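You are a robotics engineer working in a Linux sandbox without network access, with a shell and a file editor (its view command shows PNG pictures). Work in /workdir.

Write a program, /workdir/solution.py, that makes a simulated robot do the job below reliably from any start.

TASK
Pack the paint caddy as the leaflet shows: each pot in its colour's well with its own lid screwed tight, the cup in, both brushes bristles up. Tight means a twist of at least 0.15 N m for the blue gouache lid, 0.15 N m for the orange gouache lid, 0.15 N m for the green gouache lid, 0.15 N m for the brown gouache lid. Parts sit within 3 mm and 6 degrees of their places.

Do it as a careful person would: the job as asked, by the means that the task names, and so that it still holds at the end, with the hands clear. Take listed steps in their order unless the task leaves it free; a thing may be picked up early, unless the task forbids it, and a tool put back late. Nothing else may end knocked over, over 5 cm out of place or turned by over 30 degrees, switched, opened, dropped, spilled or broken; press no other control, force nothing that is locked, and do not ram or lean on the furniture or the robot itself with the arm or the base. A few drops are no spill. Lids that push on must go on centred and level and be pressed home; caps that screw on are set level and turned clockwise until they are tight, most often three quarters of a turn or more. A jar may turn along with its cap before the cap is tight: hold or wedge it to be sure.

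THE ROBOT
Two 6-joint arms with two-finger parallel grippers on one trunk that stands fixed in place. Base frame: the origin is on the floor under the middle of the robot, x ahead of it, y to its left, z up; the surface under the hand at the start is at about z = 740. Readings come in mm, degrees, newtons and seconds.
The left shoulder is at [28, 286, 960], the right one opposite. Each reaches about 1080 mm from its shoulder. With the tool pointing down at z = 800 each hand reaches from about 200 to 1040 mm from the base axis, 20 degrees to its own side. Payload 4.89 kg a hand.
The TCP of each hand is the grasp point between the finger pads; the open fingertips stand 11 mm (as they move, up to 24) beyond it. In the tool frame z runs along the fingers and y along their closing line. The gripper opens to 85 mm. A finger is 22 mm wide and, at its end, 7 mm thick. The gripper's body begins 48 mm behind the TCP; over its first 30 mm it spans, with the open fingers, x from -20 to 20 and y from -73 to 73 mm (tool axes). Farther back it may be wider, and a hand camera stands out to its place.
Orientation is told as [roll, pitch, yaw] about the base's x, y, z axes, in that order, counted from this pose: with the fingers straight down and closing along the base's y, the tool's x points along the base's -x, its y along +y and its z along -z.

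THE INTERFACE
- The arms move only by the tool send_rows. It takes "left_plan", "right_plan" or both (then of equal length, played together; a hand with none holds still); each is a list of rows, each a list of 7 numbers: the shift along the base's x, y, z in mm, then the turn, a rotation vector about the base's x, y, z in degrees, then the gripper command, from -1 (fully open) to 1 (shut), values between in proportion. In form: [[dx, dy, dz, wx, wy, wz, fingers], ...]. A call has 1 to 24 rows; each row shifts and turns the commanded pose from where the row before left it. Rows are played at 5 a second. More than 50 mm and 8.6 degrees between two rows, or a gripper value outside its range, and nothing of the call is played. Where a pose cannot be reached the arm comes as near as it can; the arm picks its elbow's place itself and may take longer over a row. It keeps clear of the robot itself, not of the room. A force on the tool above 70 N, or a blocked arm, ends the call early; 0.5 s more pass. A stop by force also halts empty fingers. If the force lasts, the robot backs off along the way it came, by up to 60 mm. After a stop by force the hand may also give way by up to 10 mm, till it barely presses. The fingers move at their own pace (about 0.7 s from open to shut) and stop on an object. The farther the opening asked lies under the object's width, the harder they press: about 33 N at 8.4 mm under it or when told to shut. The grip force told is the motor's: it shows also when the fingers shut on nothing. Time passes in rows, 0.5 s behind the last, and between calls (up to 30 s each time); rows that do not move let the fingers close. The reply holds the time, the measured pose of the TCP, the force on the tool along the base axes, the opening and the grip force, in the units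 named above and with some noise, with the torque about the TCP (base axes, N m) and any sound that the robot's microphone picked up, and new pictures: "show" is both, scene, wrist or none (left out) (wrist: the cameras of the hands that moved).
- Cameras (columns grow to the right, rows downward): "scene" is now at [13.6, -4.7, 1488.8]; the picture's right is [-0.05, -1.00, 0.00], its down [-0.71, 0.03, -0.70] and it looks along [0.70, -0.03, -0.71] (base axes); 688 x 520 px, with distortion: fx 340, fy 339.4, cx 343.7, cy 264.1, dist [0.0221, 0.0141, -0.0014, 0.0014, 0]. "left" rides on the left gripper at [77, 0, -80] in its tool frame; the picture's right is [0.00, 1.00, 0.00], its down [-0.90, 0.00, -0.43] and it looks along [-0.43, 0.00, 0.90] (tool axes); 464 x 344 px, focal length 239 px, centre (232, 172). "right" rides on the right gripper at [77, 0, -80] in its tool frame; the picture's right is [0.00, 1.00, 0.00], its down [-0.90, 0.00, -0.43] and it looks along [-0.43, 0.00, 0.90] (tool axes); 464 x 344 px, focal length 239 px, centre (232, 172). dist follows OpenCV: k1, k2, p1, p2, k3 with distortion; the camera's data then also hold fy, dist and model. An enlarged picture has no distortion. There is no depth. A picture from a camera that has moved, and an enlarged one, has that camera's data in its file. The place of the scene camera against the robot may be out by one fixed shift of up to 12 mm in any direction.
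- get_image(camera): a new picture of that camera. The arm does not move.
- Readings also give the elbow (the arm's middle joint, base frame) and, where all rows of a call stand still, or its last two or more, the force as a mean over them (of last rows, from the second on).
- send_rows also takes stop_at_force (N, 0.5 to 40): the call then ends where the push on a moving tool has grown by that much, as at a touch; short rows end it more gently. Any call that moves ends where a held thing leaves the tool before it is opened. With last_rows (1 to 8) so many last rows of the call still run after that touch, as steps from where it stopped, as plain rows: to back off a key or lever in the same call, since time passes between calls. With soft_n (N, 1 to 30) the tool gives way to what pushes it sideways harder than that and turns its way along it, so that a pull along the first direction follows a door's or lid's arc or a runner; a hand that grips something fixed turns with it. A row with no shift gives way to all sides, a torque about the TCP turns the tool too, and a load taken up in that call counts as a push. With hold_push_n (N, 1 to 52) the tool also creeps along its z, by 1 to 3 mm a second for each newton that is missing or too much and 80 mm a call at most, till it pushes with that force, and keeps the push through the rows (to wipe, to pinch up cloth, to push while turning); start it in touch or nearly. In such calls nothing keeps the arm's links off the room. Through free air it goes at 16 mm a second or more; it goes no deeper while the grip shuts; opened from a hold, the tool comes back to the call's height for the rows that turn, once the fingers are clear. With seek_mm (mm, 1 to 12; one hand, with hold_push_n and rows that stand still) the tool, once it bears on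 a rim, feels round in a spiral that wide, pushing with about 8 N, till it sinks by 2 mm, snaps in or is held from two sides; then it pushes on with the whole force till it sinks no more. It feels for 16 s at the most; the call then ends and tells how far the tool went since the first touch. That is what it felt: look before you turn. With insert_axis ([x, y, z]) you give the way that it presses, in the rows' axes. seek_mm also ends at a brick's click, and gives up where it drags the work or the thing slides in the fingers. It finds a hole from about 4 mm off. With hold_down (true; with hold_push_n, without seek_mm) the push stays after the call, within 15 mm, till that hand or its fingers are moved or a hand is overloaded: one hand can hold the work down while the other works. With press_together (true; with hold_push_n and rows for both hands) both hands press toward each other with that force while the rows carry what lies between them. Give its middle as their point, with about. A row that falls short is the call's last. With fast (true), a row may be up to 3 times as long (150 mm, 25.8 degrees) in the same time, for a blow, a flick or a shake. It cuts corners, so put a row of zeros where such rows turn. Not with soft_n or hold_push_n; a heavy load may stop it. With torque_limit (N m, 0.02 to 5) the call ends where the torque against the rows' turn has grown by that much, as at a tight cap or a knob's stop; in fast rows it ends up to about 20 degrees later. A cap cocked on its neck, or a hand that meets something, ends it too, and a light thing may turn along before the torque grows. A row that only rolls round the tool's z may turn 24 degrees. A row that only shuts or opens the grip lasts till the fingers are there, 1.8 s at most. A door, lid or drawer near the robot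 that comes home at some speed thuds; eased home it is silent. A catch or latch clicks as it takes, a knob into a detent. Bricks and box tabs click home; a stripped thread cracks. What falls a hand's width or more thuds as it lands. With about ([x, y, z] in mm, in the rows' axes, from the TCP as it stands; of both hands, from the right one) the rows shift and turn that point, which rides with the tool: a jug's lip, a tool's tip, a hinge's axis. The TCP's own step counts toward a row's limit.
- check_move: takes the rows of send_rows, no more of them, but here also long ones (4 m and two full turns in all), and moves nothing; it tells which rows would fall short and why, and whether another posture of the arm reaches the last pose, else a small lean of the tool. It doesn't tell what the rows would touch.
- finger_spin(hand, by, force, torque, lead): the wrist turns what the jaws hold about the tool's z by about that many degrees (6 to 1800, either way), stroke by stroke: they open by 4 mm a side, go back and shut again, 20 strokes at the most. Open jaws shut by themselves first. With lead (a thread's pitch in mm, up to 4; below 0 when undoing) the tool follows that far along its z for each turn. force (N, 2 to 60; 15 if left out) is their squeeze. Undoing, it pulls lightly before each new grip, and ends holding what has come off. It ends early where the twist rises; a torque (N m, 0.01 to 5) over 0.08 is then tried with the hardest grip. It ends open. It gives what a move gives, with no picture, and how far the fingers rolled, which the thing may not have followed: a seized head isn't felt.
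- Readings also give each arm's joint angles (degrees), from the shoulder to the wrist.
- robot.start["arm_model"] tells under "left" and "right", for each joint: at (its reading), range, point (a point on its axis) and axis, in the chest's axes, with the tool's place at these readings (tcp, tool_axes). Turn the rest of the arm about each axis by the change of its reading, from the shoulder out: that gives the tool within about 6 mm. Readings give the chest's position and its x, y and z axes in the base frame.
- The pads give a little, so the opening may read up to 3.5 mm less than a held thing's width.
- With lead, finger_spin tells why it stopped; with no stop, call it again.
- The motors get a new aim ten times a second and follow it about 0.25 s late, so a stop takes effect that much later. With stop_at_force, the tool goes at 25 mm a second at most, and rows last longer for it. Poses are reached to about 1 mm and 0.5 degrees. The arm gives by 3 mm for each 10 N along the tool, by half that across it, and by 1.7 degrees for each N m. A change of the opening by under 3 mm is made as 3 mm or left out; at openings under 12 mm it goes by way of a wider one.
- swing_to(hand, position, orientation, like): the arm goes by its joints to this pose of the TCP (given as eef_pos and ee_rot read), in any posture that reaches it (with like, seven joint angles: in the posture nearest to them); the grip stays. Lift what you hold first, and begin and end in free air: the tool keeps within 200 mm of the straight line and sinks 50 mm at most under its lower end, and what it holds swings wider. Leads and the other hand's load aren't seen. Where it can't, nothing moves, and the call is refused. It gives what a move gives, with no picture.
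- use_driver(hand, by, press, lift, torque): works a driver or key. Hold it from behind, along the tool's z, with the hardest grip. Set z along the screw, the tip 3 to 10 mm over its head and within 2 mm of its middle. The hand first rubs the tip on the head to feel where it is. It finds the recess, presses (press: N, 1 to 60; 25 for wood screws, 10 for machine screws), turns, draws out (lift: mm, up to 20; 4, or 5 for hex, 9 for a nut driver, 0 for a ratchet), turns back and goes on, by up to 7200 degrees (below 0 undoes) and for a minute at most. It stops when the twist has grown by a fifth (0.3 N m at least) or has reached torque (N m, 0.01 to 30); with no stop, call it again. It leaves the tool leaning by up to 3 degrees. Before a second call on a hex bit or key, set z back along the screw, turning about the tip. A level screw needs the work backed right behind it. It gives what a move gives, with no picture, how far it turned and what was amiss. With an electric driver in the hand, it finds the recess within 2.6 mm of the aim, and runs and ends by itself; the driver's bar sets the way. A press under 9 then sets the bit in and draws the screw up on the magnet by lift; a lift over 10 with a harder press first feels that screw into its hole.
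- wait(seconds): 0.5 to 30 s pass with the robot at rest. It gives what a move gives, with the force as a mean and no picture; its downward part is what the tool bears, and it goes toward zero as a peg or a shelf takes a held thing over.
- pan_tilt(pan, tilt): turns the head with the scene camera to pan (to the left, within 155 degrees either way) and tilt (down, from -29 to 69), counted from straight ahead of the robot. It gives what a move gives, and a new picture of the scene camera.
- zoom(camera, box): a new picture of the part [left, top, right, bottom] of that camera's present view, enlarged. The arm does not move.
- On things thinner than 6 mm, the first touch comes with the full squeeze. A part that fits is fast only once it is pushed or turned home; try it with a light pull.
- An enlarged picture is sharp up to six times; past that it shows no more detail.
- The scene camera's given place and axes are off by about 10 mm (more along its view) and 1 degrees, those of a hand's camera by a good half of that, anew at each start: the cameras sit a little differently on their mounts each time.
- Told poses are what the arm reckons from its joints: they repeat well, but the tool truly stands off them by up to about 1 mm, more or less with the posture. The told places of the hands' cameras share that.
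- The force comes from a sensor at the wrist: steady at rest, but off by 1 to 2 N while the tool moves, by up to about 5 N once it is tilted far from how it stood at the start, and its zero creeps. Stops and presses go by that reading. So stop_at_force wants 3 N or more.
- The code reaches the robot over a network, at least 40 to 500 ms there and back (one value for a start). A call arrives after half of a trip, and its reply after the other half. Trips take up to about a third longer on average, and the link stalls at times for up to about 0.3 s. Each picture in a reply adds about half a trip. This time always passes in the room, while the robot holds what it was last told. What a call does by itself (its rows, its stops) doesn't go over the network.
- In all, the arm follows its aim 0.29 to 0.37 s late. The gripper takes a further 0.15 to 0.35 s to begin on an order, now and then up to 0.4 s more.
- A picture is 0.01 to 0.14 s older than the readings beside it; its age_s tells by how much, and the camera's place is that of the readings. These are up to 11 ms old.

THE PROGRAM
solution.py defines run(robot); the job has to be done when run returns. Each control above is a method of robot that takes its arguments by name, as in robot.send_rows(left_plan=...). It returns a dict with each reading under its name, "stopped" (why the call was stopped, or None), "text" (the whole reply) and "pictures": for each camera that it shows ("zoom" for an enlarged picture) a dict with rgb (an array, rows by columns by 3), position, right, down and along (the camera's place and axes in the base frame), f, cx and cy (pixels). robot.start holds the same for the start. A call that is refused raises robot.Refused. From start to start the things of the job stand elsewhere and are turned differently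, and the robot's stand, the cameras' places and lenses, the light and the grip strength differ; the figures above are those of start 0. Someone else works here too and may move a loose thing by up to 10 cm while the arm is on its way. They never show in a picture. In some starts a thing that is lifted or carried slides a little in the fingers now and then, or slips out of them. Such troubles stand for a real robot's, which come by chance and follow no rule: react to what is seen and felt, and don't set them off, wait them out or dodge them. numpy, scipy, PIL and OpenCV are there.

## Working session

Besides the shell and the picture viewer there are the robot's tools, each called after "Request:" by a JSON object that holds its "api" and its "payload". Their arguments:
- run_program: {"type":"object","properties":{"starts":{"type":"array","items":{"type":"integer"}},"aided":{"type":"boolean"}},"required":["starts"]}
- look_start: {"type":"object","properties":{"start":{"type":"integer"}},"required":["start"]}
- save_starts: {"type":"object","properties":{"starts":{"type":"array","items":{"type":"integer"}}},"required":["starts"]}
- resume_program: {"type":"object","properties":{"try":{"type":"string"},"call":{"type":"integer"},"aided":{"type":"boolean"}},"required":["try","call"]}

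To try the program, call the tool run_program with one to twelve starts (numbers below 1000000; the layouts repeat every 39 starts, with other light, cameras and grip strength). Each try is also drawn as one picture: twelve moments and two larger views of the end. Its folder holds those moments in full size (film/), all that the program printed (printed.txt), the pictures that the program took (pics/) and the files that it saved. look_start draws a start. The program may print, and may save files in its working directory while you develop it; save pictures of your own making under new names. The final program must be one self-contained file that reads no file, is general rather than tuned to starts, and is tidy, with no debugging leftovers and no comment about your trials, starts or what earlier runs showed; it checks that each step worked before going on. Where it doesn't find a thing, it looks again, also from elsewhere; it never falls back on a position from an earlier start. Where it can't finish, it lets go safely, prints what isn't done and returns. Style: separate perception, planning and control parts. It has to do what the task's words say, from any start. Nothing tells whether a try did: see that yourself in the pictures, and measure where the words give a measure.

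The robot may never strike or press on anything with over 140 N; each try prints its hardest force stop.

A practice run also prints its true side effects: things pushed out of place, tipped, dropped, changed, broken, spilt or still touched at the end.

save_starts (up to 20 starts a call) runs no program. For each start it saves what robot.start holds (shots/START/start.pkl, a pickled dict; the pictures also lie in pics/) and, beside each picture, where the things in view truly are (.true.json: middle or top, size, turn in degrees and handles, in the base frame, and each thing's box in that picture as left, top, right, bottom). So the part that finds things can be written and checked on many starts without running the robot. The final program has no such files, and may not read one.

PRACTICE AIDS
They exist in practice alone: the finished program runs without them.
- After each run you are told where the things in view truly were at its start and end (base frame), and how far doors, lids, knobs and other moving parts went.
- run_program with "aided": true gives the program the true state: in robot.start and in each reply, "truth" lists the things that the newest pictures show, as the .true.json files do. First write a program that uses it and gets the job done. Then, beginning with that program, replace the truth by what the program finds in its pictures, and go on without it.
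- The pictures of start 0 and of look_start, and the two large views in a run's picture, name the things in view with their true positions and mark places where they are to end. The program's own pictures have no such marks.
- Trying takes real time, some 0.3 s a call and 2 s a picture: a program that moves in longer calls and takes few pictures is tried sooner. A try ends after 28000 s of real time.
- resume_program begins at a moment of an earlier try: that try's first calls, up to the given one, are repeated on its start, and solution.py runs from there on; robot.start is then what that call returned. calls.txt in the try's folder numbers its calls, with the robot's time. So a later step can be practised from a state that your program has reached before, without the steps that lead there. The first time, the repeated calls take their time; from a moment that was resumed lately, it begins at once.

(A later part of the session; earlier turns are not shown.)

```bash
cd /workdir/dev; cat a_geom.py b_model.py c0_cam.py c0b_paint.py
```

```text
from collections import namedtuple
from functools import lru_cache
from itertools import islice

import numpy as np
import cv2
from scipy import ndimage
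from scipy.optimize import least_squares
from scipy.spatial.transform import Rotation, Slerp

# ======================================================================================
# Geometry helpers (mm and degrees; poses are 4 x 4 matrices in the base frame)
# ======================================================================================

UP = np.array([0.0, 0.0, 1.0])
TOOL_DOWN = np.diag([-1.0, 1.0, -1.0])


def unit(v):
    v = np.asarray(v, float)
    return v / np.maximum(np.linalg.norm(v, axis=-1, keepdims=True), 1e-12)


def cross(a, b):
    return np.array([a[1] * b[2] - a[2] * b[1], a[2] * b[0] - a[0] * b[2], a[0] * b[1] - a[1] * b[0]], float)


def turn(rotvec_deg):
    return Rotation.from_rotvec(np.asarray(rotvec_deg, float), degrees=True).as_matrix()


def turn_vector(matrix):
    return Rotation.from_matrix(matrix).as_rotvec(degrees=True)


def pose(rotation, position):
    out = np.eye(4)
    out[:3, :3], out[:3, 3] = rotation, position
    return out


def shifted(frame, offset):
    return pose(frame[:3, :3], frame[:3, 3] + offset)


def turned_about(frame, point, rotvec_deg):
    rotation = turn(rotvec_deg)
    return pose(rotation @ frame[:3, :3], point + rotation @ (frame[:3, 3] - point))


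def apply(frame, points):
    return np.asarray(points, float) @ frame[:3, :3].T + frame[:3, 3]


def angle_between(a, b):
    return float(np.degrees(np.arccos(np.clip(unit(a) @ unit(b), -1.0, 1.0))))


def aligning(a, b):
    """The smallest rotation that takes direction a to direction b."""
    normal = cross(unit(a), unit(b))
    if np.linalg.norm(normal) < 1e-9:
        normal = across(a)[0]
    return turn(unit(normal) * angle_between(a, b))


def across(axis):
    """Two unit vectors square to the axis and to each other; the first is level."""
    axis = unit(axis)
    first = cross(UP, axis)
    first = unit(first) if np.linalg.norm(first) > 1e-6 else np.array([1.0, 0.0, 0.0])
    return first, cross(axis, first)


def heading(degrees):
    return np.array([np.cos(np.radians(degrees)), np.sin(np.radians(degrees)), 0.0])


def tool_rotation(yaw, lean=0.0):
    """Tool turned by yaw about the vertical; lean > 0 points the fingers away from the camera's side."""
    return turn([0, 0, yaw]) @ turn([0, -lean, 0]) @ TOOL_DOWN


def wrap(degrees):
    return (degrees + 180.0) % 360.0 - 180.0


def flat_distance(a, b):
    return float(np.hypot(a[0] - b[0], a[1] - b[1]))


class Kinematics:
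    """Closed-form kinematics of one arm in its elbow-up posture."""

    def __init__(self, start, side):
        model = start["arm_model"][side]
        points, axes, tcp = np.array(model["point"]), np.array(model["axis"]), np.array(model["tcp"])
        normal = axes[1]
        in_plane = lambda v: float(np.linalg.norm(v - (v @ normal) * normal))
        self.sign = 1.0 if side == "left" else -1.0
        self.base = points[0] + np.array(start["chest position"])
        self.upper, self.fore = in_plane(points[3] - points[1]), in_plane(points[4] - points[3])
        self.lateral = float((points[5] - points[0]) @ normal)
        self.link = abs(float((points[6] - points[5]) @ axes[5]))
        self.tool = float((tcp - points[5]) @ np.array(model["tool_axes"])[2])
        self.limits = np.delete(np.array(model["range"]), 2, axis=0)

    def _plane(self, q0):
        out = heading(-self.sign * q0)
        return out, np.array([-out[1], out[0], 0.0])

    def chain(self, q):
        """Shoulder, elbow, first wrist joint, wrist centre and the tool's pose."""
        out, normal = self._plane(q[0])
        ray = lambda a: out * np.sin(np.radians(a)) + UP * np.cos(np.radians(a))
        elbow = self.base + self.upper * ray(q[1])
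        wrist = elbow + self.fore * ray(q[1] + q[2])
        link = ray(q[1] + q[2] - q[3] + 90.0)
        centre = wrist + self.lateral * normal + self.link * link
        rotation = np.column_stack([-link, normal, cross(-link, normal)])
        rotation = turn(link * self.sign * (q[4] - 90.0)) @ rotation @ turn([0, 0, -self.sign * q[5]])
        return self.base, elbow, wrist, centre, pose(rotation, centre + self.tool * rotation[:, 2])

    def forward(self, q):
        return self.chain(q)[-1]

    def inverse(self, frame, margin=4.0, least_bend=14.0):
        """Joint angles for a tool pose, or None where it is out of comfortable reach."""
        x, _, z = frame[:3, :3].T
        centre = frame[:3, 3] - self.tool * z - self.base
        radius = np.hypot(centre[0], centre[1])
        if radius < 2.0 * abs(self.lateral):
            return None
        azimuth = np.degrees(np.arctan2(centre[1], centre[0]) - np.arcsin(self.lateral / radius))
        out, normal = self._plane(-self.sign * azimuth)
        z_out, z_side = z @ out, z @ normal
        if abs(z_side) > 0.95:
            return None
        slope = np.arctan2(-z[2], z_out)
        link = out * np.sin(slope) + UP * np.cos(slope)
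        wrist = centre - self.link * link
        reach, height = wrist @ out, wrist[2]
        cosine = (reach ** 2 + height ** 2 - self.upper ** 2 - self.fore ** 2) / (2 * self.upper * self.fore)
        if not -1.0 < cosine < np.cos(np.radians(least_bend)):
            return None
        bend = np.arccos(cosine)
        lift = np.arctan2(reach, height) - np.arctan2(self.fore * np.sin(bend), self.upper + self.fore * cosine)
        roll = np.degrees(np.arctan2(x @ cross(link, z), -x @ link))
        q = np.array([-self.sign * azimuth, np.degrees(lift), np.degrees(bend),
                      np.degrees(lift + bend - slope) + 90.0,
                      90.0 + self.sign * np.degrees(np.arcsin(z_side)), -self.sign * roll])
        if np.any(q < self.limits[:, 0] + margin) or np.any(q > self.limits[:, 1] - margin):
            return None
        return q


# ======================================================================================
# Model of the things
# ======================================================================================

TABLE_Z = 740.0
BOARD_SIZE = (320.0, 270.0, 12.0)
RAIL_SIZE, STOP_SIZE, RAIL_OFFSETS = (8.0, 62.0, 10.0), (8.0, 24.0, 16.0), (-33.0, 27.0)
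LEAFLET_WIDTH, LEAFLET_SLOPE = 420.0, 0.35
COLOURS = ("brown", "blue", "orange", "green")

# The caddy's frame: origin under its middle, x along its front row of wells, y to the back row.
CADDY_SIZE = (244.0, 160.0, 20.3)
WELL_FLOOR, PLAY = 6.0, 0.6
RING_RADII = (23.5, 29.7)
WELLS = {"blue": (-78.0, -39.0), "orange": (0.0, -39.0), "green": (78.0, -39.0),
         "brown": (-78.0, 39.0), "cup": (0.0, 39.0)}
BLOCK_MIDDLE, BLOCK_SIZE = (80.5, 39.0), (75.0, 38.0, 36.0)
HOLES = {"thick brush": (60.0, 39.0), "thin brush": (100.0, 39.0)}


class Shape:
    """A solid of revolution; the profile of its painted part is (radius, height from its middle) pairs."""

    def __init__(self, kind, radius, half, profile):
        self.kind, self.radius, self.half, self.profile = kind, radius, half, np.array(profile, float)


POT = Shape("pot", 21.0, 25.0, [(19.2, -25.0), (21.0, -22.0), (20.9, 13.0), (18.5, 25.0)])
LID = Shape("lid", 23.0, 6.5, [(22.7, -6.5), (22.8, 5.1), (21.3, 6.3)])
CUP = Shape("cup", 22.0, 23.0, [(20.3, -23.3), (22.0, -20.5), (22.1, 23.0)])
THICK_BRUSH = Shape("brush", 8.0, 58.0, [(6.6, -57.6), (7.4, -56.0), (8.0, 22.0)])
THIN_BRUSH = Shape("brush", 6.0, 58.0, [(4.9, -57.6), (5.5, -56.0), (6.0, 22.0)])
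LID_SINK = 3.0

PARTS = {**{c + " pot": (POT, c) for c in COLOURS}, **{c + " lid": (LID, c) for c in COLOURS},
         "cup": (CUP, "white"), "thick brush": (THICK_BRUSH, "red"), "thin brush": (THIN_BRUSH, "yellow")}


class Thing:
    """A part at a pose; its axis points to its mouth, top or bristles."""

    def __init__(self, name, centre, axis):
        self.name, self.centre, self.axis = name, np.array(centre, float), unit(axis)
        self.shape, self.colour = PARTS[name]

    def moved(self, frame):
        return Thing(self.name, apply(frame, self.centre), frame[:3, :3] @ self.axis)

    @property
    def tilt(self):
        return angle_between(self.axis, UP)

    @property
    def lowest(self):
        sine = np.hypot(self.axis[0], self.axis[1])
        return float(self.centre[2] - self.shape.half * abs(self.axis[2]) - self.shape.radius * sine)

    def resting_on(self, level):
        return Thing(self.name, self.centre + (level - self.lowest) * UP, self.axis)

    @property
    def axes(self):
        """A rotation whose z is the axis and whose x is level."""
        return np.column_stack([*across(self.axis), self.axis])

    def settled(self):
        """The thing with its axis made plumb or level where it nearly is."""
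        if abs(self.axis[2]) > 0.997:
            return Thing(self.name, self.centre, UP * self.axis[2])
        return Thing(self.name, self.centre, self.axis * [1, 1, abs(self.axis[2]) > 0.05])

    def circle(self, radius, height, count):
        first, second = across(self.axis)
        angles = np.linspace(0.0, 2 * np.pi, count, endpoint=False)[:, None]
        return self.centre + height * self.axis + radius * (np.cos(angles) * first + np.sin(angles) * second)

    def surface(self, count=12):
        heights = np.linspace(-self.shape.half, self.shape.half, int(self.shape.half / 12) + 2)
        return np.vstack([self.circle(self.shape.radius, h, count) for h in heights])

    def distance(self, points):
        offset = points - self.centre
        along = offset @ self.axis
        radial = np.sqrt(np.maximum((offset ** 2).sum(-1) - along ** 2, 0.0)) - self.shape.radius
        return outside_distance(np.stack([radial, np.abs(along) - self.shape.half], -1))


class Box:
    """An upright box that stands on the origin of its frame."""

    def __init__(self, frame, size):
        self.frame, self.size = frame, np.array(size, float)
        self.top = float(frame[2, 3] + size[2])

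    def local(self, points):
        return (np.asarray(points, float) - self.frame[:3, 3]) @ self.frame[:3, :3]

    def distance(self, points):
        return outside_distance(np.abs(self.local(points) - [0, 0, self.size[2] / 2]) - self.size / 2)

    def edge_distance(self, point):
        """Level distance from the outline; below zero inside it."""
        return float(outside_distance(np.abs(self.local(point)[:2]) - self.size[:2] / 2))

    def outward(self, point):
        """The level direction that leads away from the box's nearest edge."""
        return unit([self.edge_distance(point + step) - self.edge_distance(point - step) for step in np.eye(3)])


def outside_distance(excess):
    return np.linalg.norm(np.maximum(excess, 0.0), axis=-1) + np.minimum(excess.max(-1), 0.0)


def level_frame(x, y, yaw, z=TABLE_Z):
    return pose(turn([0, 0, yaw]), [x, y, z])


def yaw_of(frame):
    return float(np.degrees(np.arctan2(frame[1, 0], frame[0, 0])))


class World:
    """What is known of the table: the parts, the caddy, the boards, the leaflet and the walls."""

    def __init__(self):
        self.things, self.caddy, self.boards, self.rack = {}, None, [], []
        self.far_wall, self.right_wall, self.front_edge = np.inf, -np.inf, -np.inf
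        self.leaflet_foot = np.array([np.inf, 0.0])

    def place(self, name, caddy=None):
        """The part as it is to sit in the caddy."""
        shape, colour = PARTS[name]
        spot = HOLES[name] if shape.kind == "brush" else WELLS["cup" if shape is CUP else colour]
        height = WELL_FLOOR + (2 * POT.half - LID_SINK if shape is LID else shape.half)
        return Thing(name, apply(self.caddy if caddy is None else caddy, [*spot, height]), UP)

    def boxes(self):
        block = self.caddy @ level_frame(*BLOCK_MIDDLE, 0.0, 0.0)
        return self.boards + self.rack + [Box(self.caddy, CADDY_SIZE), Box(block, BLOCK_SIZE)]

    def supports(self, shape):
        """What a part of that shape may rest on, besides the table."""
        caddy, high = Box(self.caddy, CADDY_SIZE), BOARD_SIZE[2] + RAIL_SIZE[2]
        if shape.kind != "brush":
            return self.boards + [caddy]
        if not self.rack:
            return [Box(b.frame, [*BOARD_SIZE[:2], high]) for b in self.boards] + [caddy]
        middle = np.mean([b.frame[:3, 3] for b in self.rack], axis=0)
        return self.boards + [Box(level_frame(*middle[:2], yaw_of(self.rack[0].frame)), [40.0, 110.0, high]), caddy]

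    def level_at(self, point, inset=0.0):
        return max([TABLE_Z] + [b.top for b in self.supports(POT) if b.edge_distance(point) < -inset])

    def on_bench(self, point):
        """Whether a point, as seen from the robot, lies over the table and not behind the leaflet."""
        foot = self.leaflet_foot
        hidden = point[0] > foot[0] and abs(point[1] * foot[0] / point[0] - foot[1]) < LEAFLET_WIDTH / 2
        return self.front_edge < point[0] < self.far_wall and self.right_wall < point[1] < 650.0 and not hidden

    def clearance(self, points, radii, ignore=(), above=-np.inf):
        """Least gap between the balls and all solids whose top is higher than `above`."""
        x, y, z = points.T
        leaflet = np.column_stack([0.94 * (self.leaflet_foot[0] + LEAFLET_SLOPE * (z - TABLE_Z) - x),
                                   np.abs(y - self.leaflet_foot[1]) - LEAFLET_WIDTH / 2 - 8.0])
        gap = np.min([self.far_wall - x, y - self.right_wall, outside_distance(leaflet)], axis=0)
        if above < TABLE_Z:
            gap = np.minimum(gap, z - TABLE_Z)
        least = float((gap - radii).min())
        low = z - radii < TABLE_Z + 160.0
        if not low.any():
            return least
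        points, radii = points[low], radii[low]
        lower, upper = points.min(0) - 130.0, points.max(0) + 130.0
        solids = [b for b in self.boxes() if b.top > above]
        solids += [t for n, t in self.things.items()
                   if n not in ignore and np.all(t.centre > lower) and np.all(t.centre < upper)]
        return min([least] + [float((solid.distance(points) - radii).min()) for solid in solids])


# ======================================================================================
# Perception: cameras
# ======================================================================================

HAND_CAMERA = pose(np.column_stack([[0.0, 1.0, 0.0], unit([-0.9026, 0.0, -0.4305]), unit([-0.4305, 0.0, 0.9026])]),
                   [77.0, 0.0, -80.0])


class Camera:
    """One camera, with the correction of its told pose (a pose in the camera's own frame)."""

    def __init__(self, name, picture):
        self.name, self.error, self.gains = name, np.eye(4), np.ones(3, np.float32)
        self.whole = View(self, picture)
        self.balance([self.whole])

    def balance(self, views):
        """Takes the colour cast out, by the colour of the table's top."""
        pixels = np.vstack([cv2.blur(v.rgb, (5, 5)).reshape(-1, 3) for v in views]).astype(np.float32) / 255.0
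        table = pixels[paint_map(pixels[None] * self.gains, "table")[0] > 0.9]
        if len(table) > 2000:
            self.gains = (TABLE_COLOUR / np.median(table / table[:, 1:2], axis=0)).astype(np.float32)


class View:
    """A picture with the camera's pose and lens."""

    def __init__(self, camera, picture, hand=None):
        self.camera, self.rgb, self.hand = camera, np.asarray(picture["rgb"]), hand
        left, _, right = np.linalg.svd(np.column_stack([picture["right"], picture["down"], picture["along"]]))
        self.told = pose(left @ right, picture["position"])
        self.focal = np.array([picture["f"], picture.get("fy", picture["f"])], float)
        self.centre = np.array([picture["cx"], picture["cy"]], float)
        self.dist = np.array(picture["dist"], float) if picture.get("dist") is not None else None
        self.size = np.array(self.rgb.shape[1::-1], float)
        self.tone = np.sqrt(self.rgb.astype(np.float32) / 255.0 + 0.02)
        self.maps = {}

    def paint(self, name):
        key = (name, tuple(self.camera.gains))
        if key not in self.maps:
            smooth = cv2.GaussianBlur(self.rgb.astype(np.float32) / 255.0, (0, 0), 0.8)
            self.maps[key] = paint_map(smooth * self.camera.gains, name).astype(np.float32)
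        return self.maps[key]

    @property
    def frame(self):
        return self.told @ self.camera.error

    def project(self, points, frame=None):
        """Pixel places; the picture's top left corner is (0, 0)."""
        frame = self.frame if frame is None else frame
        local = (np.asarray(points, float) - frame[:3, 3]) @ frame[:3, :3]
        plane = local[..., :2] / np.maximum(local[..., 2:], 1e-3)
        if self.dist is not None:
            k1, k2, p1, p2, k3 = self.dist
            x, y = plane[..., 0], plane[..., 1]
            square = np.minimum(x * x + y * y, 4.0)
            gain = 1 + square * (k1 + square * (k2 + square * k3))
            plane = np.stack([x * gain + 2 * p1 * x * y + p2 * (square + 2 * x * x),
                              y * gain + p1 * (square + 2 * y * y) + 2 * p2 * x * y], -1)
        return self.centre + self.focal * plane

    def on_level(self, pixels, z):
        """Where the rays of these pixels meet a level plane (for pictures without distortion)."""
        plane = (np.asarray(pixels, float) - self.centre) / self.focal
        frame = self.frame
        rays = np.concatenate([plane, np.ones(plane.shape[:-1] + (1,))], -1) @ frame[:3, :3].T
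        return frame[:3, 3] + rays * (z - frame[2, 3]) / np.minimum(rays[..., 2:], -1e-3)

    def scale(self, point):
        """Pixels for each millimetre at that point."""
        frame = self.frame
        return float(self.focal[0] / max((point - frame[:3, 3]) @ frame[:3, 2], 1.0))

    def inside(self, pixels, margin=1.0):
        return np.all((pixels >= margin) & (pixels <= self.size - margin), axis=-1)


class Eyes:
    """Takes pictures, whole or enlarged round given points."""

    def __init__(self, robot):
        self.robot = robot
        self.cameras = {name: Camera(name, picture) for name, picture in robot.start["pictures"].items()}

    def aim_head(self, pan, tilt):
        camera = self.cameras["scene"]
        camera.whole = View(camera, self.robot.pan_tilt(pan=pan, tilt=tilt)["pictures"]["scene"])

    def whole(self, name, hand=None):
        return View(self.cameras[name], self.robot.get_image(camera=name)["pictures"][name], hand)

    def close_up(self, name, points, hand=None):
        camera = self.cameras[name]
        lens = camera.whole
        pixels = lens.project(points, hand.tool @ HAND_CAMERA @ camera.error if hand else None)
        lower, upper = pixels.min(0), pixels.max(0)
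        size = lens.size * np.clip(((upper - lower) / lens.size).max(), 1 / 6, 1.0)
        corner = np.clip((lower + upper - size) / 2, 0.0, lens.size - size)
        box = [int(round(v)) for v in (*corner, *(corner + size))]
        return View(camera, self.robot.zoom(camera=name, box=box)["pictures"]["zoom"], hand)


def cube(centre, half):
    return np.asarray(centre, float) + np.array(
        [[x, y, z] for x in (-1, 1) for y in (-1, 1) for z in (-1, 1)], float) * half


def ramp(values, low, high):
    return np.clip((values - low) / (high - low), 0.0, 1.0)


TABLE_COLOUR = np.array([0.865, 1.0, 0.82])


def paint_map(rgb, name):
    """How much each pixel (white-balanced, 0 to 1) looks like that paint or material, from 0 to 1."""
    hue, saturation, value = cv2.split(cv2.cvtColor(rgb, cv2.COLOR_RGB2HSV))
    chroma = saturation * value
    hues = lambda low, high, soft: ramp(np.abs(wrap(hue - (low + high) / 2)), (high - low) / 2 + soft, (high - low) / 2)
    rules = {
        "blue": lambda: hues(198, 235, 10) * ramp(saturation, 0.15, 0.3),
        "green": lambda: hues(92, 140, 15) * ramp(saturation, 0.33, 0.43),
        "orange": lambda: hues(14, 41, 4) * ramp(chroma, 0.44, 0.52) * ramp(saturation, 0.52, 0.62),
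        "brown": lambda: hues(12, 26, 4) * ramp(saturation, 0.2, 0.35) * ramp(chroma, 0.52, 0.44),
        "red": lambda: hues(-8, 9, 4) * ramp(saturation, 0.2, 0.35),
        "yellow": lambda: hues(46, 64, 3) * ramp(saturation, 0.42, 0.55),
        "white": lambda: np.maximum(ramp(saturation, 0.13, 0.08),
                                    hues(0, 52, 12) * ramp(saturation, 0.34 - 0.12 * value, 0.26 - 0.12 * value)),
        "blue ring": lambda: rules["blue"](),
        "green ring": lambda: hues(88, 140, 15) * ramp(saturation, 0.22, 0.32),
        "orange ring": lambda: hues(24, 44, 5) * ramp(chroma, 0.38, 0.5),
        "brown ring": lambda: hues(12, 31, 5) * ramp(saturation, 0.3, 0.42) * ramp(value, 0.8, 0.68),
        "wood": lambda: hues(32, 58, 8) * ramp(saturation, 0.08, 0.16) * ramp(saturation, 0.68, 0.56),
        "table": lambda: hues(62, 160, 10) * ramp(saturation, 0.07, 0.11) * ramp(saturation, 0.42, 0.34)
        * ramp(value, 0.1, 0.2),
    }
    return rules[name]()
```

```bash
cd /workdir/dev; cat c2_parts.py c4_sight.py
```

```text
# ======================================================================================
# Perception: the parts
# ======================================================================================

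LEAST_SCORE = {"pot": 0.25, "lid": 0.3, "cup": 0.45, "brush": 0.3}


class Contour:
    """The lines that a picture shows of a thing: its outline, and the rim of the end that faces the camera."""

    def __init__(self, view, thing, count):
        points = np.vstack([thing.circle(r, h, 48) for r, h in thing.shape.profile])
        pixels = view.project(points)
        hull = cv2.convexHull(pixels.astype(np.float32), returnPoints=False)[:, 0]
        loop = np.append(hull, hull[0])
        run = np.concatenate([[0.0], np.cumsum(np.linalg.norm(np.diff(pixels[loop], axis=0), axis=1))])
        ticks = np.linspace(0.0, run[-1], count, endpoint=False)
        self.model = np.column_stack([np.interp(ticks, run, column) for column in points[loop].T])
        self.normals = loop_normals(view.project(self.model))
        self.outer = np.ones(count, bool)
        radius, height = thing.shape.profile[-1]
        to_camera = unit(view.frame[:3, 3] - thing.centre - height * thing.axis)
        if thing.shape.kind != "brush" and to_camera @ thing.axis > 0.15:
            rim = thing.circle(radius, height, count * 3 // 4)
            near = unit(rim - rim.mean(0)) @ unit(to_camera - (to_camera @ thing.axis) * thing.axis) > 0.35
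            self.model = np.vstack([self.model, rim[near]])
            self.normals = np.vstack([self.normals, loop_normals(view.project(rim))[near]])
            self.outer = np.concatenate([self.outer, np.zeros(near.sum(), bool)])
        self.pixels, self.scale = view.project(self.model), view.scale(thing.centre)


def in_sight(view, points, world, ignore=()):
    """Which of the points lie in the picture with no finger and no known thing before them."""
    pixels = view.project(points)
    seen = view.inside(pixels, 3.0)
    rays = unit(view.frame[:3, 3] - points)
    probes = points[:, None] + rays[:, None] * np.arange(3.0, 110.0, 5.0)[:, None]
    solids = [t for n, t in world.things.items() if n not in ignore and flat_distance(t.centre, points[0]) < 200.0]
    for solid in solids + (world.boxes() if world.caddy is not None else []):
        seen &= solid.distance(probes).min(1) > -0.5
    if view.hand is not None:
        for hull in view.hand.screens(view, ignore):
            seen &= np.array([cv2.pointPolygonTest(hull, (float(u), float(v)), False) < 0 for u, v in pixels])
    return seen


class HandState:
    """A hand as it stood when its camera took a picture."""

    def __init__(self, tool, opening, load):
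        self.tool, self.opening, self.load = tool, opening, load

    def screens(self, view, ignore):
        """Outlines, in the picture, of the fingers and of what they hold."""
        face, tip = self.opening / 2, fingertip(self.opening)
        finger = np.array([(x, y, z) for x in (-12.5, 12.5) for y, z in
                           ((face - 1.2, tip + 1.5), (face + 9, tip + 1.5), (face + 24, tip - 32), (face - 1.2, tip - 60),
                            (face + 40, tip - 60))])
        bodies = [finger, finger * [1, -1, 1]]
        if self.load and self.load.name not in ignore:
            bodies.append(self.load.surface(16))
        return [cv2.convexHull(view.project(apply(self.tool, body)).astype(np.float32)) for body in bodies]


def slide(view, thing, reach, pace=1.5):
    """Moves the thing over its level to where its contour fits the picture best; gives the fit and the thing."""
    lines = Contour(view, thing, 40)
    steps = np.arange(-reach, reach + 0.1, pace) * lines.scale
    shifts = np.stack(np.meshgrid(steps, steps), -1).reshape(-1, 2)
    at = lambda image, mm: sample(image, (lines.pixels + mm * lines.scale * lines.normals)[:, None] + shifts)
    paint = view.paint(thing.colour)
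    contrast = np.linalg.norm(at(view.tone, pace) - at(view.tone, -pace), axis=-1)
    painted = at(paint, -2.5) * (1.0 - at(paint, 2.5) * lines.outer[:, None])
    floor = 0.5 if thing.shape is CUP else 0.15
    fit = (contrast / (contrast + 0.06) * (floor + (1.0 - floor) * painted)).mean(0)
    best = int(np.argmax(fit))
    centre = view.on_level(view.project(thing.centre) + shifts[best], thing.centre[2])
    return float(fit[best]), Thing(thing.name, centre, thing.axis)


def part_edges(view, thing, reach_mm, world):
    """The edges found near the thing's contour, their strengths, and how many contour points are in sight."""
    lines = Contour(view, thing, 96)
    seen = in_sight(view, lines.model, world, ignore=(thing.name,))
    reach, gap = max(reach_mm * lines.scale, 2.0), max(1.2 * lines.scale, 1.8)
    found, strength = scan_edges(view, lines.pixels, lines.normals, reach, gap, None)
    if thing.shape is not CUP:
        by_paint = scan_edges(view, lines.pixels, lines.normals, reach, gap, view.paint(thing.colour))
        use = lines.outer & (by_paint[1] > 0.15)
        found = np.where(use, by_paint[0], found)
        strength = np.where(use, by_paint[1], np.where(lines.outer, 0.3, 1.0) * strength)
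    keep = seen & (strength > 0.1)
    pixels = lines.pixels + found[:, None] * lines.normals
    return Edges(view, lines.model[keep], pixels[keep], lines.normals[keep], lines.scale), strength[keep], int(seen.sum())


def refine(views, thing, prior, world, reaches=(3.0, 1.8, 1.2)):
    """Fits the thing's pose to the pictures' edges. prior(thing) gives residuals of what else is known of it.

    Gives the share of its contour that the pictures bear out, and the thing."""
    for reach in reaches:
        found = [part_edges(view, thing, reach, world) for view in views]
        strength = np.concatenate([f[1] for f in found])
        if len(strength) < 12:
            return 0.0, thing
        sides, weights = np.array(across(thing.axis)), np.sqrt(strength)
        change = lambda v, t=thing: shifted(turned_about(np.eye(4), t.centre, v[3:] @ sides), v[:3])
        misses = lambda frame: np.concatenate([f[0].misses(frame) for f in found])

        def residuals(values):
            frame = change(values)
            return np.concatenate([weights * robust(misses(frame), reach / 4), prior(thing.moved(frame)),
                                   values / [12, 12, 12, 20, 20]])

        frame = change(least_squares(residuals, np.full(5, 1e-3), method="lm", max_nfev=150, xtol=1e-3, ftol=1e-4).x)
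        left, thing = misses(frame), thing.moved(frame)
    slack = max(0.7, 1.0 / found[0][0].scale)
    return float((strength * np.exp(-(left / slack) ** 2)).sum() / max(sum(f[2] for f in found), 40)), thing


def at_rest(guess):
    """The prior of a thing that rests like the guess: on the same level, and standing or lying if that does."""
    standing, lying = abs(guess.axis[2]) > 0.995, abs(guess.axis[2]) < 0.05
    stiffness = np.array([standing, standing, lying]) * 600.0
    height = guess.centre[2]
    if standing or lying:
        return lambda t: np.append(t.axis * stiffness, (t.centre[2] - height) / 0.2)
    return lambda t: np.array([(t.lowest - guess.lowest) / 0.3])


def in_fingers(guess, tool):
    """The prior of a thing that is held: midway between the pads, and square to their closing line."""
    return lambda t: np.concatenate([[(t.centre - tool[:3, 3]) @ tool[:3, 1] / 0.5, t.axis @ tool[:3, 1] / 0.01],
                                     (t.centre - guess.centre) / 4.0, (t.axis - guess.axis) / 0.1])


def guesses(view, name, pixel, world):
    """Ways in which the part may rest so that it shows at that pixel: standing, lying or leaning on an edge."""
    shape = PARTS[name][0]
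    axes = [] if shape.kind == "brush" else [UP]
    if shape is not LID:
        axes += [heading(a) for a in np.arange(0, 360, 7.5 if shape.kind == "brush" else 20)]
    painted = shape.profile[[0, -1], 1].mean()

    def resting(axis, level):
        height = Thing(name, [0, 0, 0], axis).resting_on(level).centre[2]
        return Thing(name, view.on_level(pixel, height) - painted * axis * [1, 1, 0], axis)

    found = [t for t in (resting(axis, TABLE_Z) for axis in axes) if world.level_at(t.centre, 6.0) == TABLE_Z]
    for box in world.supports(shape):
        found += [t for t in (resting(axis, box.top) for axis in axes) if box.edge_distance(t.centre) < 16.0]
        middle = resting(UP, TABLE_Z + 8.0).centre
        if shape.kind != "brush" and -16.0 < box.edge_distance(middle) < 40.0:
            found += [resting(turn(tilt * cross(UP, box.outward(middle))) @ UP, TABLE_Z) for tilt in (19.0, 28.0)]
    return found


def unlikeliness(thing, world):
    """What a fit's score loses where the thing could hardly rest that way."""
    supports = world.supports(thing.shape)
    level = thing.lowest
    sunk = any(box.top > level + 3.0 and box.distance(thing.surface()).min() < -5.0 for box in world.supports(POT))
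    if thing.tilt < 5.0 or thing.tilt > 85.0:
        borne = level < TABLE_Z + 3.0 or any(abs(box.top - level) < 3.0 and box.edge_distance(thing.centre) < 4.0
                                             for box in supports)
        return 0.04 * (thing.tilt > 85.0) + 0.2 * (sunk or not borne)
    foot = thing.centre - thing.shape.half * thing.axis
    leaning = any(abs(box.edge_distance(foot)) < thing.shape.radius
                  and angle_between(box.outward(foot), thing.axis * [1, 1, 0]) < 40.0 for box in supports)
    return 0.03 + 0.2 * (sunk or not leaning)


def ferrule_lead(view, brush):
    """How much more the picture shows of a metal ferrule at the brush's head than past its foot."""
    low, high = brush.shape.profile[[0, -1], 1]
    steps = np.arange(3.0, 14.0)[:, None]
    ends = np.array([brush.centre + (high + steps) * brush.axis, brush.centre + (low - steps) * brush.axis])
    head, foot = sample(view.paint("white"), view.project(ends)).mean(1)
    return float(head - foot)


def flipped(thing):
    """The thing end for end, with its painted part in the same place."""
    return Thing(thing.name, thing.centre + thing.shape.profile[[0, -1], 1].sum() * thing.axis, -thing.axis)


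def best_fit(views, options, world, reach=20.0):
    """The best of these guesses at one part once each is fitted, with its score."""
    view = views[0]
    rough = [thing for _, thing in sorted((slide(view, t, reach, 2.0) for t in options), key=lambda pair: -pair[0])]
    lying = [t for t in rough if t.tilt > 85.0][:4]
    results = []
    for thing in [t for t in rough if t.tilt <= 85.0] + lying + [flipped(t) for t in lying[:1]]:
        thing = slide(view, thing, 6.0)[1]
        score, thing = refine(views, thing, at_rest(thing), world)
        if thing.shape.kind == "brush" and ferrule_lead(view, thing) < 0.0:
            thing = flipped(thing)
        results.append((score - unlikeliness(thing, world), thing))
    return max(results, key=lambda pair: pair[0], default=(0.0, None))


def paint_spots(view, colour, world):
    """Pixels at the middles of patches of that paint that lie over the bench."""
    scale = view.scale(view.on_level(view.size / 2, TABLE_Z + 20.0))
    shrink = min(1.0, 0.5 / scale)
    paint = cv2.resize(view.paint(colour), None, fx=shrink, fy=shrink, interpolation=cv2.INTER_AREA)
    thin = colour in ("red", "yellow")
    smooth = cv2.GaussianBlur(paint, (0, 0), (18.0 if thin else 11.0) * scale * shrink, borderType=cv2.BORDER_CONSTANT)
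    peaks = (smooth == ndimage.maximum_filter(smooth, int(24 * scale * shrink))) & (smooth > (0.1 if thin else 0.25))
    pixels = (np.argwhere(peaks)[:, ::-1] + 0.5) / shrink
    return [p for p in pixels if world.on_bench(view.on_level(p, TABLE_Z + 25.0))]


def candidates(view, name, world):
    """Every place in the picture where the part may be, as (score, thing)."""
    results = [best_fit([view], guesses(view, name, pixel, world), world)
               for pixel in paint_spots(view, PARTS[name][1], world)]
    return [(score, thing) for score, thing in results if thing is not None]


def pick_out(found, world):
    """From (score, thing) pairs, the best one of each part, such that no two take the same room."""
    chosen = {}
    for score, thing in sorted(found, key=lambda pair: -pair[0]):
        others = [t for n, t in {**world.things, **chosen}.items() if n != thing.name]
        core = thing.centre + np.linspace(-0.7, 0.7, 5)[:, None] * thing.shape.half * thing.axis
        if thing.name not in chosen and score > LEAST_SCORE[thing.shape.kind] and all(
                t.distance(core).min() > min(0.4 * thing.shape.radius, 0.2 * thing.shape.half) for t in others):
            chosen[thing.name] = thing
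    return chosen


# ======================================================================================
# Perception: keeping the model up to date
# ======================================================================================

SURE_SCORE = {"pot": 0.3, "lid": 0.36, "cup": 0.52, "brush": 0.36}


def around(thing, margin):
    return np.vstack([thing.surface(8) + margin * step for step in np.vstack([np.eye(3), -np.eye(3)])])


class Sight:
    """Looks for things with the cameras and writes what it finds into the world."""

    def __init__(self, eyes, world):
        self.eyes, self.world = eyes, world
        self.phantoms = []

    def tiles(self):
        """Two enlarged pictures that cover the bench between them."""
        return [self.eyes.close_up("scene", cube([760.0, y, TABLE_Z], [330.0, 310.0, 0.0])) for y in (190.0, -380.0)]

    def caddy_view(self, caddy):
        return self.eyes.close_up("scene", apply(caddy, cube([0, 0, 25.0], [140.0, 95.0, 25.0])))

    def find_caddy(self):
        """Sights the caddy from the head; gives the sighting, or None."""
        tiles = self.tiles()
        self.eyes.cameras["scene"].balance(tiles)
        caddy, match = search_caddy(tiles, (420.0, -550.0), (1100.0, 400.0), np.arange(-180, 180, 3))
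        sighting = ring_sighting(self.caddy_view(caddy), caddy) if match > 0.1 else None
        if sighting is not None:
            frame_of = lambda v: level_frame(*(caddy[:2, 3] + v[:2]), yaw_of(caddy) + v[2])
            self.world.caddy = frame_of(least_squares(lambda v: sighting.misses(frame_of(v)), np.full(3, 1e-3)).x)
        return sighting

    def follow_caddy(self):
        """Checks from the head that the caddy is where it was, and finds it anew if it isn't."""
        world, old = self.world, self.world.caddy
        seen = track_caddy(self.caddy_view(old), world, old[:3, 3])
        if seen is not None:
            world.caddy = level_frame(*seen[:2, 3], yaw_of(seen))
        elif self.find_caddy() is None:
            return
        carried = world.caddy @ np.linalg.inv(old)
        for name, thing in world.things.items():
            if flat_distance(thing.centre, world.place(name, old).centre) < 3.0:
                world.things[name] = thing.moved(carried)

    def measure_furniture(self):
        measure_bench(self.eyes.cameras["scene"].whole, self.world)
        self.world.boards = find_boards(self.tiles(), self.world)

    def survey(self, names):
        """Looks over the whole bench for these parts."""
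        world, tiles, close_ups, found = self.world, self.tiles(), [], []
        for name in names:
            world.things.pop(name, None)
        for name in names:
            spots = []
            for tile in tiles:
                for point in (tile.on_level(p, TABLE_Z + 25.0) for p in paint_spots(tile, PARTS[name][1], world)):
                    spots += [point] if all(flat_distance(point, s) > 12.0 for s in spots) else []
            for point in spots:
                room = cube(point, [58.0, 58.0, 25.0])
                view = next((v for v in close_ups if v.inside(v.project(room)).all()), None)
                if view is None:
                    view = self.eyes.close_up("scene", cube(point, [70.0, 70.0, 30.0]))
                    close_ups.append(view)
                found.append(best_fit([view], guesses(view, name, view.project(point), world), world))
        self.enter(found)

    def enter(self, found):
        world = self.world
        real = [(score, t) for score, t in found if t is not None and not any(
            p.name == t.name and flat_distance(p.centre, t.centre) < 8.0 for p in self.phantoms)]
        world.things.update({name: t.settled() for name, t in pick_out(real, world).items()})
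        if not world.rack:
            on_rack = [t for t in world.things.values() if t.shape.kind == "brush" and t.tilt > 85.0
                       and abs(t.lowest - TABLE_Z - BOARD_SIZE[2] - RAIL_SIZE[2]) < 3.0]
            world.rack = [box for brush in on_rack for box in rack_under(brush)]

    def scan(self, arm, names):
        """Looks for these parts in the whole picture of a hand's camera."""
        view = self.eyes.whole(arm.side, arm.state)
        self.enter([pair for name in names for pair in candidates(view, name, self.world)])

    def closer_look(self, arm, thing):
        """The thing as the hand's camera shows it at or near where it is believed to be, or None."""
        world = self.world
        view = self.eyes.close_up(arm.side, around(thing, 14.0), arm.state)
        score, same = best_fit([view], [thing], world, reach=8.0)
        found = candidates(view, thing.name, world) + [(score + 0.1 * (score > SURE_SCORE[thing.shape.kind]), same)]
        score, seen = max(found, key=lambda pair: pair[0])
        if score < SURE_SCORE[thing.shape.kind]:
            return None
        if thing.shape is CUP and thing.tilt > 85.0 and seen.axis @ thing.axis < -0.8:
            seen = flipped(seen)
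        return seen.settled()

    def is_at(self, thing, arm=None):
        """The thing as a picture shows it standing at about that place, or None."""
        view = (self.eyes.close_up(arm.side, around(thing, 14.0), arm.state) if arm
                else self.eyes.close_up("scene", around(thing, 40.0)))
        prior = lambda t: np.concatenate([(t.centre - thing.centre) / [1.0, 1.0, 2.0], (t.axis - thing.axis) / 0.08])
        score, seen = refine([view], thing, prior, self.world)
        return seen if score > 0.8 * SURE_SCORE[thing.shape.kind] else None

    def held(self, view, arm):
        """The held thing as the hand's camera shows it, or None."""
        tool, expected = arm.pose, arm.load.moved(arm.pose)
        fit = lambda guess: refine([view], guess, in_fingers(guess, tool), self.world)
        slips = [expected.moved(shifted(turned_about(np.eye(4), tool[:3, 3] + 13.0 * tool[:3, 2], pitch * tool[:3, 1]),
                                        x * tool[:3, 0] + z * tool[:3, 2]))
                 for pitch in (-24, -12, 0, 12, 24) for x in range(-9, 10, 3) for z in range(-9, 16, 3)]
        slips.sort(key=lambda guess: -slide(view, guess, 0.0)[0])
        score, same = fit(expected)
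        score, seen = max([(score + 0.06, same)] + [fit(guess) for guess in slips[:3]], key=lambda pair: pair[0])
        return seen if score > 0.8 * SURE_SCORE[seen.shape.kind] else None

    def socket(self, view, name):
        """The part's place in the caddy as this picture shows it, or None."""
        world = self.world
        caddy = track_caddy(view, world, world.place(name).centre)
        if caddy is None:
            return None
        place = world.place(name, caddy)
        if place.shape is LID:
            well = world.place(place.colour + " pot", caddy)
            prior = lambda t: np.concatenate([(t.centre - well.centre) / [0.25, 0.25, 0.15], (t.axis - UP) * 300.0])
            score, pot = refine([view], well, prior, world, reaches=(1.8, 1.2))
            if score < 0.15:
                return None
            place.centre += pot.centre - well.centre
        return place
```

```bash
cd /workdir/dev; cat d_plan.py
```

```text
# ======================================================================================
# Planning
# ======================================================================================

FULL_OPENING = 85.0
PAD_HALF_WIDTH, PAD_LENGTH = 11.0, 37.5
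SAFE_Z = TABLE_Z + 74.0
PARK = {"left": (500.0, 430.0, 1150.0), "right": (500.0, -400.0, 1150.0)}


def fingertip(opening):
    """How far the fingertips stand beyond the TCP; they move on an arc."""
    return float(np.sqrt(57.5 ** 2 - (opening / 2 - 5.5) ** 2) - 33.0)


@lru_cache(maxsize=None)
def gripper_balls(opening):
    """Balls (centres in the tool frame, radii) that cover the gripper and its camera."""
    tip, face = fingertip(opening), opening / 2
    balls = []
    for side in (-1.0, 1.0):
        balls += [(x, side * (face + y), tip - z, 0.0) for x in (-11, 0, 11) for y in (0.5, 7.5) for z in (0, 12, 24, 36)]
        balls += [(x, side * (face + 14), tip - z, 0.0) for x in (-8, 0, 8) for z in (6, 18, 30)]
        balls += [(x, side * (face + y), tip - 49, 12.0) for x in (-9, 9) for y in (9, 24)]
        balls += [(x, side * (face + 24 + share * (38 - face)), tip - 49 - share * (tip + 36), 14.0)
                  for x in (-4, 4) for share in (0.35, 0.7, 1.0)]
        balls += [(0, side * 22, z, 25.0) for z in (-72, -92)]
    balls += [(0, 0, z, 44.0) for z in (-120, -150, -185, -215)]
    balls += [(80, 0, -98, 28.0), (50, 0, -116, 20.0), (-44, 0, -96, 24.0), (-44, 0, -120, 24.0)]
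    balls = np.array(balls, float)
    return balls[:, :3], balls[:, 3]


def lowest_point(frame, opening, load=None):
    centres, radii = gripper_balls(round(opening))
    lowest = float((apply(frame, centres)[:, 2] - radii).min())
    return min(lowest, load.moved(frame).lowest) if load else lowest


class Planner:
    """Finds reachable, clear poses and ways for one arm."""

    def __init__(self, kinematics, world):
        self.kin, self.world = kinematics, world

    def body(self, q, opening, load=None):
        _, elbow, wrist, centre, frame = self.kin.chain(q)
        centres, radii = gripper_balls(round(opening))
        link = unit(cross(frame[:3, 2], cross(UP, wrist - self.kin.base)))
        knee = centre - self.kin.link * link
        arm = [centre - 15.0 * frame[:3, 2], (centre + knee) / 2, knee - 15.0 * link, (knee + wrist) / 2, wrist]
        arm += [wrist + share * (elbow - wrist) for share in (0.15, 0.3, 0.5)]
        points, sizes = [apply(frame, centres), arm], [radii, [58.0, 50.0, 58.0, 50.0, 68.0, 52.0, 52.0, 52.0]]
        if load:
            points.append(load.moved(frame).surface())
            sizes.append(np.zeros(len(points[-1])))
        return np.vstack(points), np.concatenate(sizes)

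    def clearance(self, frames, opening, load=None, **options):
        """Least gap along the poses, or None where one is out of reach."""
        joints = [self.kin.inverse(frame) for frame in frames]
        if any(q is None for q in joints) or np.abs(np.diff(joints, axis=0)).max(initial=0.0) > 60.0:
            return None
        bodies = [self.body(q, opening, load) for q in joints]
        return self.world.clearance(np.vstack([b[0] for b in bodies]), np.concatenate([b[1] for b in bodies]), **options)

    def raised(self, frame, height, opening, load):
        """The pose with its lowest point lifted to that height, drawn in where the reach asks for it."""
        rise = height - lowest_point(frame, opening, load)
        if rise <= 0.5:
            return frame
        inward = unit((self.kin.base - frame[:3, 3]) * [1, 1, 0])
        for pull in np.arange(0.0, rise + 1.0, 6.0):
            candidate = shifted(frame, rise * UP + pull * inward)
            if self.kin.inverse(candidate) is not None:
                return candidate
        return None

    def route(self, start, goal, opening, load=None):
        """Poses from start to goal: up, across by the joints, and down."""
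        ignore = (load.name,) if load else ()
        best, best_gap = None, -np.inf
        for height in SAFE_Z + np.array([0.0, 25.0, 60.0, 100.0, 160.0]):
            ends = [self.raised(frame, height, opening, load) for frame in (start, goal)]
            if ends[0] is None or ends[1] is None:
                continue
            joints = [self.kin.inverse(frame, margin=-1.0, least_bend=0.0) for frame in ends]
            if joints[0] is None or joints[1] is None:
                continue
            count = int(np.abs(joints[1] - joints[0]).max() / 2.0) + 2
            way = np.linspace(joints[0], joints[1], count)
            frames = [self.kin.forward(q) for q in way]
            sag = max(SAFE_Z - 3.0 - min(lowest_point(f, opening, load) for f in frames), 0.0)
            gap = min(self.world.clearance(*self.body(q, opening, load), ignore=ignore) for q in way) - sag
            if gap > best_gap + 1.0:
                best, best_gap = [ends[0]] + frames[1:-1] + [ends[1], goal], gap
            if gap >= 10.0 and sag == 0.0:
                break
        return best if best_gap > 2.0 else None

    def viewpoint(self, target, distance, yaw, lean=0.0, opening=FULL_OPENING, spread=40):
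        """A clear pose, as near to that yaw and lean as may be, whose camera looks at the target."""
        options = [(abs(dy) + 1.5 * abs(dl), yaw + dy, lean + dl)
                   for dy in range(-spread, spread + 1, 10) for dl in range(0, 50, 5)]
        for _, y, l in sorted(options):
            rotation = tool_rotation(y, l)
            seen_at = HAND_CAMERA[:3, 3] + distance * HAND_CAMERA[:3, 2]
            frame = pose(rotation, target - rotation @ seen_at)
            gap = self.clearance([frame], opening)
            if gap is not None and gap > 12.0 and lowest_point(frame, opening) >= SAFE_Z - 3.0:
                return frame
        return None


HOVER, APPROACH = 64.0, 70.0

# For each kind: the stretch of its axis that the pads may bear on, the least length of that
# contact, and heights for the pads' middle with the best first.
HOLDS = {"pot": ((-22.0, 13.0), 10.0, (4.0, 8.0, 11.0, -2.0, -12.0, -20.0)),
         "cup": ((-20.0, 23.0), 10.0, (9.0, 13.0, 16.0, 2.0, -10.0, -18.0)),
         "lid": ((-6.5, 5.5), 4.5, (2.0,)),
         "brush": ((-30.0, 40.0), 6.0, (2.0, -6.0, 10.0, -14.0, 20.0))}


def gripping(thing, spin, lean, height):
    """The tool's pose when it is spun about the thing's axis and leans from it, with the pads at that height."""
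    rotation = thing.axes @ tool_rotation(spin, lean)
    depth = fingertip(2 * thing.shape.radius) - PAD_HALF_WIDTH
    return pose(rotation, thing.centre + height * thing.axis - depth * rotation[:, 2])


def contact_length(load, overhang=0.0):
    """How much of a held thing's side lies on the pads, or within `overhang` beyond their tips."""
    heights = np.arange(*HOLDS[load.shape.kind][0], 0.5)
    x, _, z = (load.centre + heights[:, None] * load.axis).T
    tip = fingertip(2 * load.shape.radius)
    return 0.5 * np.count_nonzero((np.abs(x) < PAD_HALF_WIDTH) & (z < tip + overhang) & (z > tip - PAD_LENGTH))


def following(tool, old, new):
    """The tool's pose carried along by the least move that takes a thing from one pose to another."""
    return shifted(turned_about(tool, old.centre, turn_vector(aligning(old.axis, new.axis))), new.centre - old.centre)


def backed(tool, distance):
    return shifted(tool, -distance * tool[:3, 2])


def crowding(gap):
    return 0.0 if gap >= 12.0 else 60.0 / max(gap, 1.0) - 5.0


Transfer = namedtuple("Transfer", "cost side thing grasp opening goal")


class GraspPlanner(Planner):
    """Finds how one arm takes a part, sets it down and turns a lid."""

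    def strain(self, frame):
        """A cost that grows as the pose nears the end of the arm's reach or of the wrist's turn."""
        q = self.kin.inverse(frame)
        return 0.03 * abs(q[5]) + 0.3 * max(35.0 - q[2], 0.0)

    def placing(self, load, goal):
        """The best (cost, pose) that puts the held thing on the goal, or None."""
        width, best = 2 * load.shape.radius, None
        level = self.world.level_at(goal.centre)
        toward = unit(cross([0.0, 1.0, 0.0], load.axis))
        held = np.column_stack([toward, cross(load.axis, toward), load.axis])
        for spin in range(0, 360, 15):
            rotation = goal.axes @ turn([0, 0, spin]) @ held.T
            frame = pose(rotation, goal.centre - rotation @ load.centre)
            if rotation[2, 2] > -0.45 or lowest_point(frame, width) < level + 0.9:
                continue
            gap = self.clearance([shifted(frame, HOVER * UP), frame, backed(frame, APPROACH)], width + 10.0,
                                 ignore=(load.name,), above=level + 0.5)
            if gap is not None and gap > 2.5:
                cost = crowding(gap) + self.strain(frame) + 0.1 * angle_between(rotation[:, 2], -UP) + 20 * abs(rotation[2, 1])
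                best = (cost, frame) if best is None or cost < best[0] else best
        return best

    def taking(self, thing, frame):
        """The best (cost, opening) for taking the thing at that pose, or None."""
        width = 2 * thing.shape.radius
        level = min(self.world.level_at(thing.centre), thing.lowest + 0.5)
        options = dict(ignore=(thing.name,), above=level + 1.0)
        closed = self.clearance([frame, shifted(frame, 16.0 * UP)], width, **options)
        if closed is None or closed < 1.3:
            return None
        choices = []
        for margin in (20.0, 10.0):
            gap = self.clearance([backed(frame, d) for d in (APPROACH, 35.0, 15.0, 0.0)], width + margin, **options)
            if gap is not None and gap > 1.3 and lowest_point(frame, width + margin) > level + 0.8:
                choices.append((0.5 * crowding(closed) + crowding(gap) + 0.4 * (20.0 - margin), width + margin))
        return (min(choices)[0] + self.strain(frame), min(choices)[1]) if choices else None

    def grasps(self, thing, leans):
        """Poses that grip the thing well and stay above its support, as (cost, pose), the cheapest first."""
        _, least, heights = HOLDS[thing.shape.kind]
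        width = 2 * thing.shape.radius
        level = min(self.world.level_at(thing.centre), thing.lowest + 0.5)
        found = []
        for lean, lean_cost in leans:
            for spin in range(0, 360, 15):
                rotation = thing.axes @ tool_rotation(spin, lean)
                slant = angle_between(rotation[:, 2], -UP)
                if slant > 56.0 or abs(rotation[2, 1]) > 0.52 or self.kin.inverse(gripping(thing, spin, lean, heights[0])) is None:
                    continue
                for rank, height in enumerate(heights):
                    frame = gripping(thing, spin, lean, height)
                    lift = max(level + 1.4 - lowest_point(frame, width), 0.0)
                    for extra in (0.0,) if thing.tilt < 3.0 and thing.shape is not LID else (0, 1.5, 3, 4.5, 6.5, 10, 13):
                        raised = shifted(frame, (lift + extra) * UP)
                        load = thing.moved(np.linalg.inv(raised))
                        cost = lean_cost + 0.1 * slant + 25 * abs(rotation[2, 1]) + 2 * rank + extra
                        if contact_length(load, -1.5) >= least:
                            found.append((cost + 20 * least / contact_length(load), raised))
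                        elif abs(lean) == 90 and thing.shape.kind != "brush" and contact_length(load, 2.5) >= least:
                            found.append((cost + 150.0, raised))
        return sorted(found, key=lambda pair: pair[0])

    def transfer(self, side, thing, goal, leans):
        """The cheapest way to take the thing and put it on the goal, or None."""
        best, placings = None, {}
        for cost, frame in self.grasps(thing, leans):
            if best and cost + min(p[0] for p in placings.values() if p) >= best.cost:
                break
            load = thing.moved(np.linalg.inv(frame))
            key = (*np.round(load.centre[::2]), *np.round(load.axis * 20))
            taking = self.taking(thing, frame) if placings.get(key, True) else None
            if taking and key not in placings:
                placings[key] = self.placing(load, goal)
            if taking and placings[key] and (best is None or cost + taking[0] + placings[key][0] < best.cost):
                best = Transfer(cost + taking[0] + placings[key][0], side, thing, frame, taking[1], goal)
        return best

    def stroke(self, lid, opening):
        """The longest clockwise stroke on a lid that sits on its pot, as (cost, spin at its start, lean, sweep)."""
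        best = None
        for lean in (0, 6, -6, 12, -12, 18, -18, 25, -25, 32, -32):
            if best and best[0] < abs(lean):
                break
            sweep, roll = -10, None
            for spin in range(-360, 361, 10):
                frame = gripping(lid, spin, lean, 0.0)
                gap = self.clearance([frame, backed(frame, APPROACH)], opening, ignore=(lid.name, lid.colour + " pot"))
                q = self.kin.inverse(frame) if gap is not None and gap > 3.0 else None
                sweep = -10 if q is None else sweep + 10 if roll is None or abs(q[5] - roll) < 30.0 else 0
                roll = None if q is None else q[5]
                cost = abs(lean) + 1500.0 / max(min(sweep, 280), 1)
                if sweep >= 40 and (best is None or cost < best[0]):
                    best = (cost, spin, lean, sweep)
        return best


def leans_for(thing, goal, final):
    """Leans of the tool from the thing's axis that suit this move, each with its cost."""
    both = lambda leans, cost: [(sign * lean, cost(lean) + 15.0 * (sign < 0 and lean < 70))
                                for lean in leans for sign in (1, -1) if sign > 0 or lean]
    if thing.tilt < 45.0:
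        return both((0, 8, 16, 24, 32) + (() if final else (40,)), lambda lean: 0.8 * lean)
    if goal.tilt < 45.0:
        return both((36, 40, 45, 50, 55, 60), lambda lean: 0.4 * abs(lean - 45))
    return both((90, 80, 100, 70, 110, 60, 120, 50, 130), lambda lean: 0.2 * abs(lean - 90))


def free_spots(world, thing, count=4):
    """Points on the bare table before the caddy with room for the thing and the fingers."""
    wanted = np.array([max(world.front_edge + 130.0, world.caddy[0, 3] - 230.0),
                       world.caddy[1, 3] + np.clip(thing.centre[1] - world.caddy[1, 3], -120.0, 120.0)])
    solids = world.boxes() + [t for n, t in world.things.items() if n != thing.name]
    points = np.array([(x, y, TABLE_Z + 8.0) for x in np.arange(world.front_edge + 85.0, world.caddy[0, 3], 20.0)
                       for y in np.arange(world.right_wall + 170.0, 400.0, 20.0)])
    room = np.min([solid.distance(points) for solid in solids], axis=0) - thing.shape.half
    cost = np.linalg.norm(points[:, :2] - wanted, axis=1) + 6.0 * np.maximum(75.0 - room, 0.0)
    spots = []
    for index in np.argsort(cost):
        if room[index] > 22.0 and len(spots) < count and all(flat_distance(points[index], s) > 90.0 for s in spots):
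            spots.append(points[index])
    return spots


def rests(world, thing, upright):
    """Poses on free spots in which the thing can be left for a while."""
    for spot in free_spots(world, thing):
        for axis in [UP] if upright else [heading(a) for a in (180, 140, 220, 100, 260, 50, 310, 0)]:
            yield Thing(thing.name, spot, axis).resting_on(TABLE_Z)


def plan_move(planners, world, thing):
    """The next move that brings the thing nearer to its place: straight there, or by way of a rest on the table."""

    def cheapest(source, goal, final):
        moves = [p.transfer(side, source, goal, leans_for(source, goal, final)) for side, p in planners.items()]
        return min([m for m in moves if m], key=lambda m: m.cost, default=None)

    is_brush, place = thing.shape.kind == "brush", world.place(thing.name)
    direct = cheapest(thing, place, True) if is_brush or thing.tilt < 45.0 else None
    if direct:
        return direct
    if is_brush:
        onward = (goal for goal in rests(world, thing, False) if cheapest(goal, place, True))
        return next(filter(None, (cheapest(thing, goal, False) for goal in islice(onward, 4))), None)
    goals = list(islice(rests(world, thing, True), 2)) + list(islice(rests(world, thing, False), 2 * (thing.tilt > 45.0)))
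    best = None
    for goal in goals:
        move = cheapest(thing, goal, False)
        if move and move.cost < 55.0:
            return move
        best = move if move and (best is None or move.cost < best.cost - 15.0) else best
    return best
```

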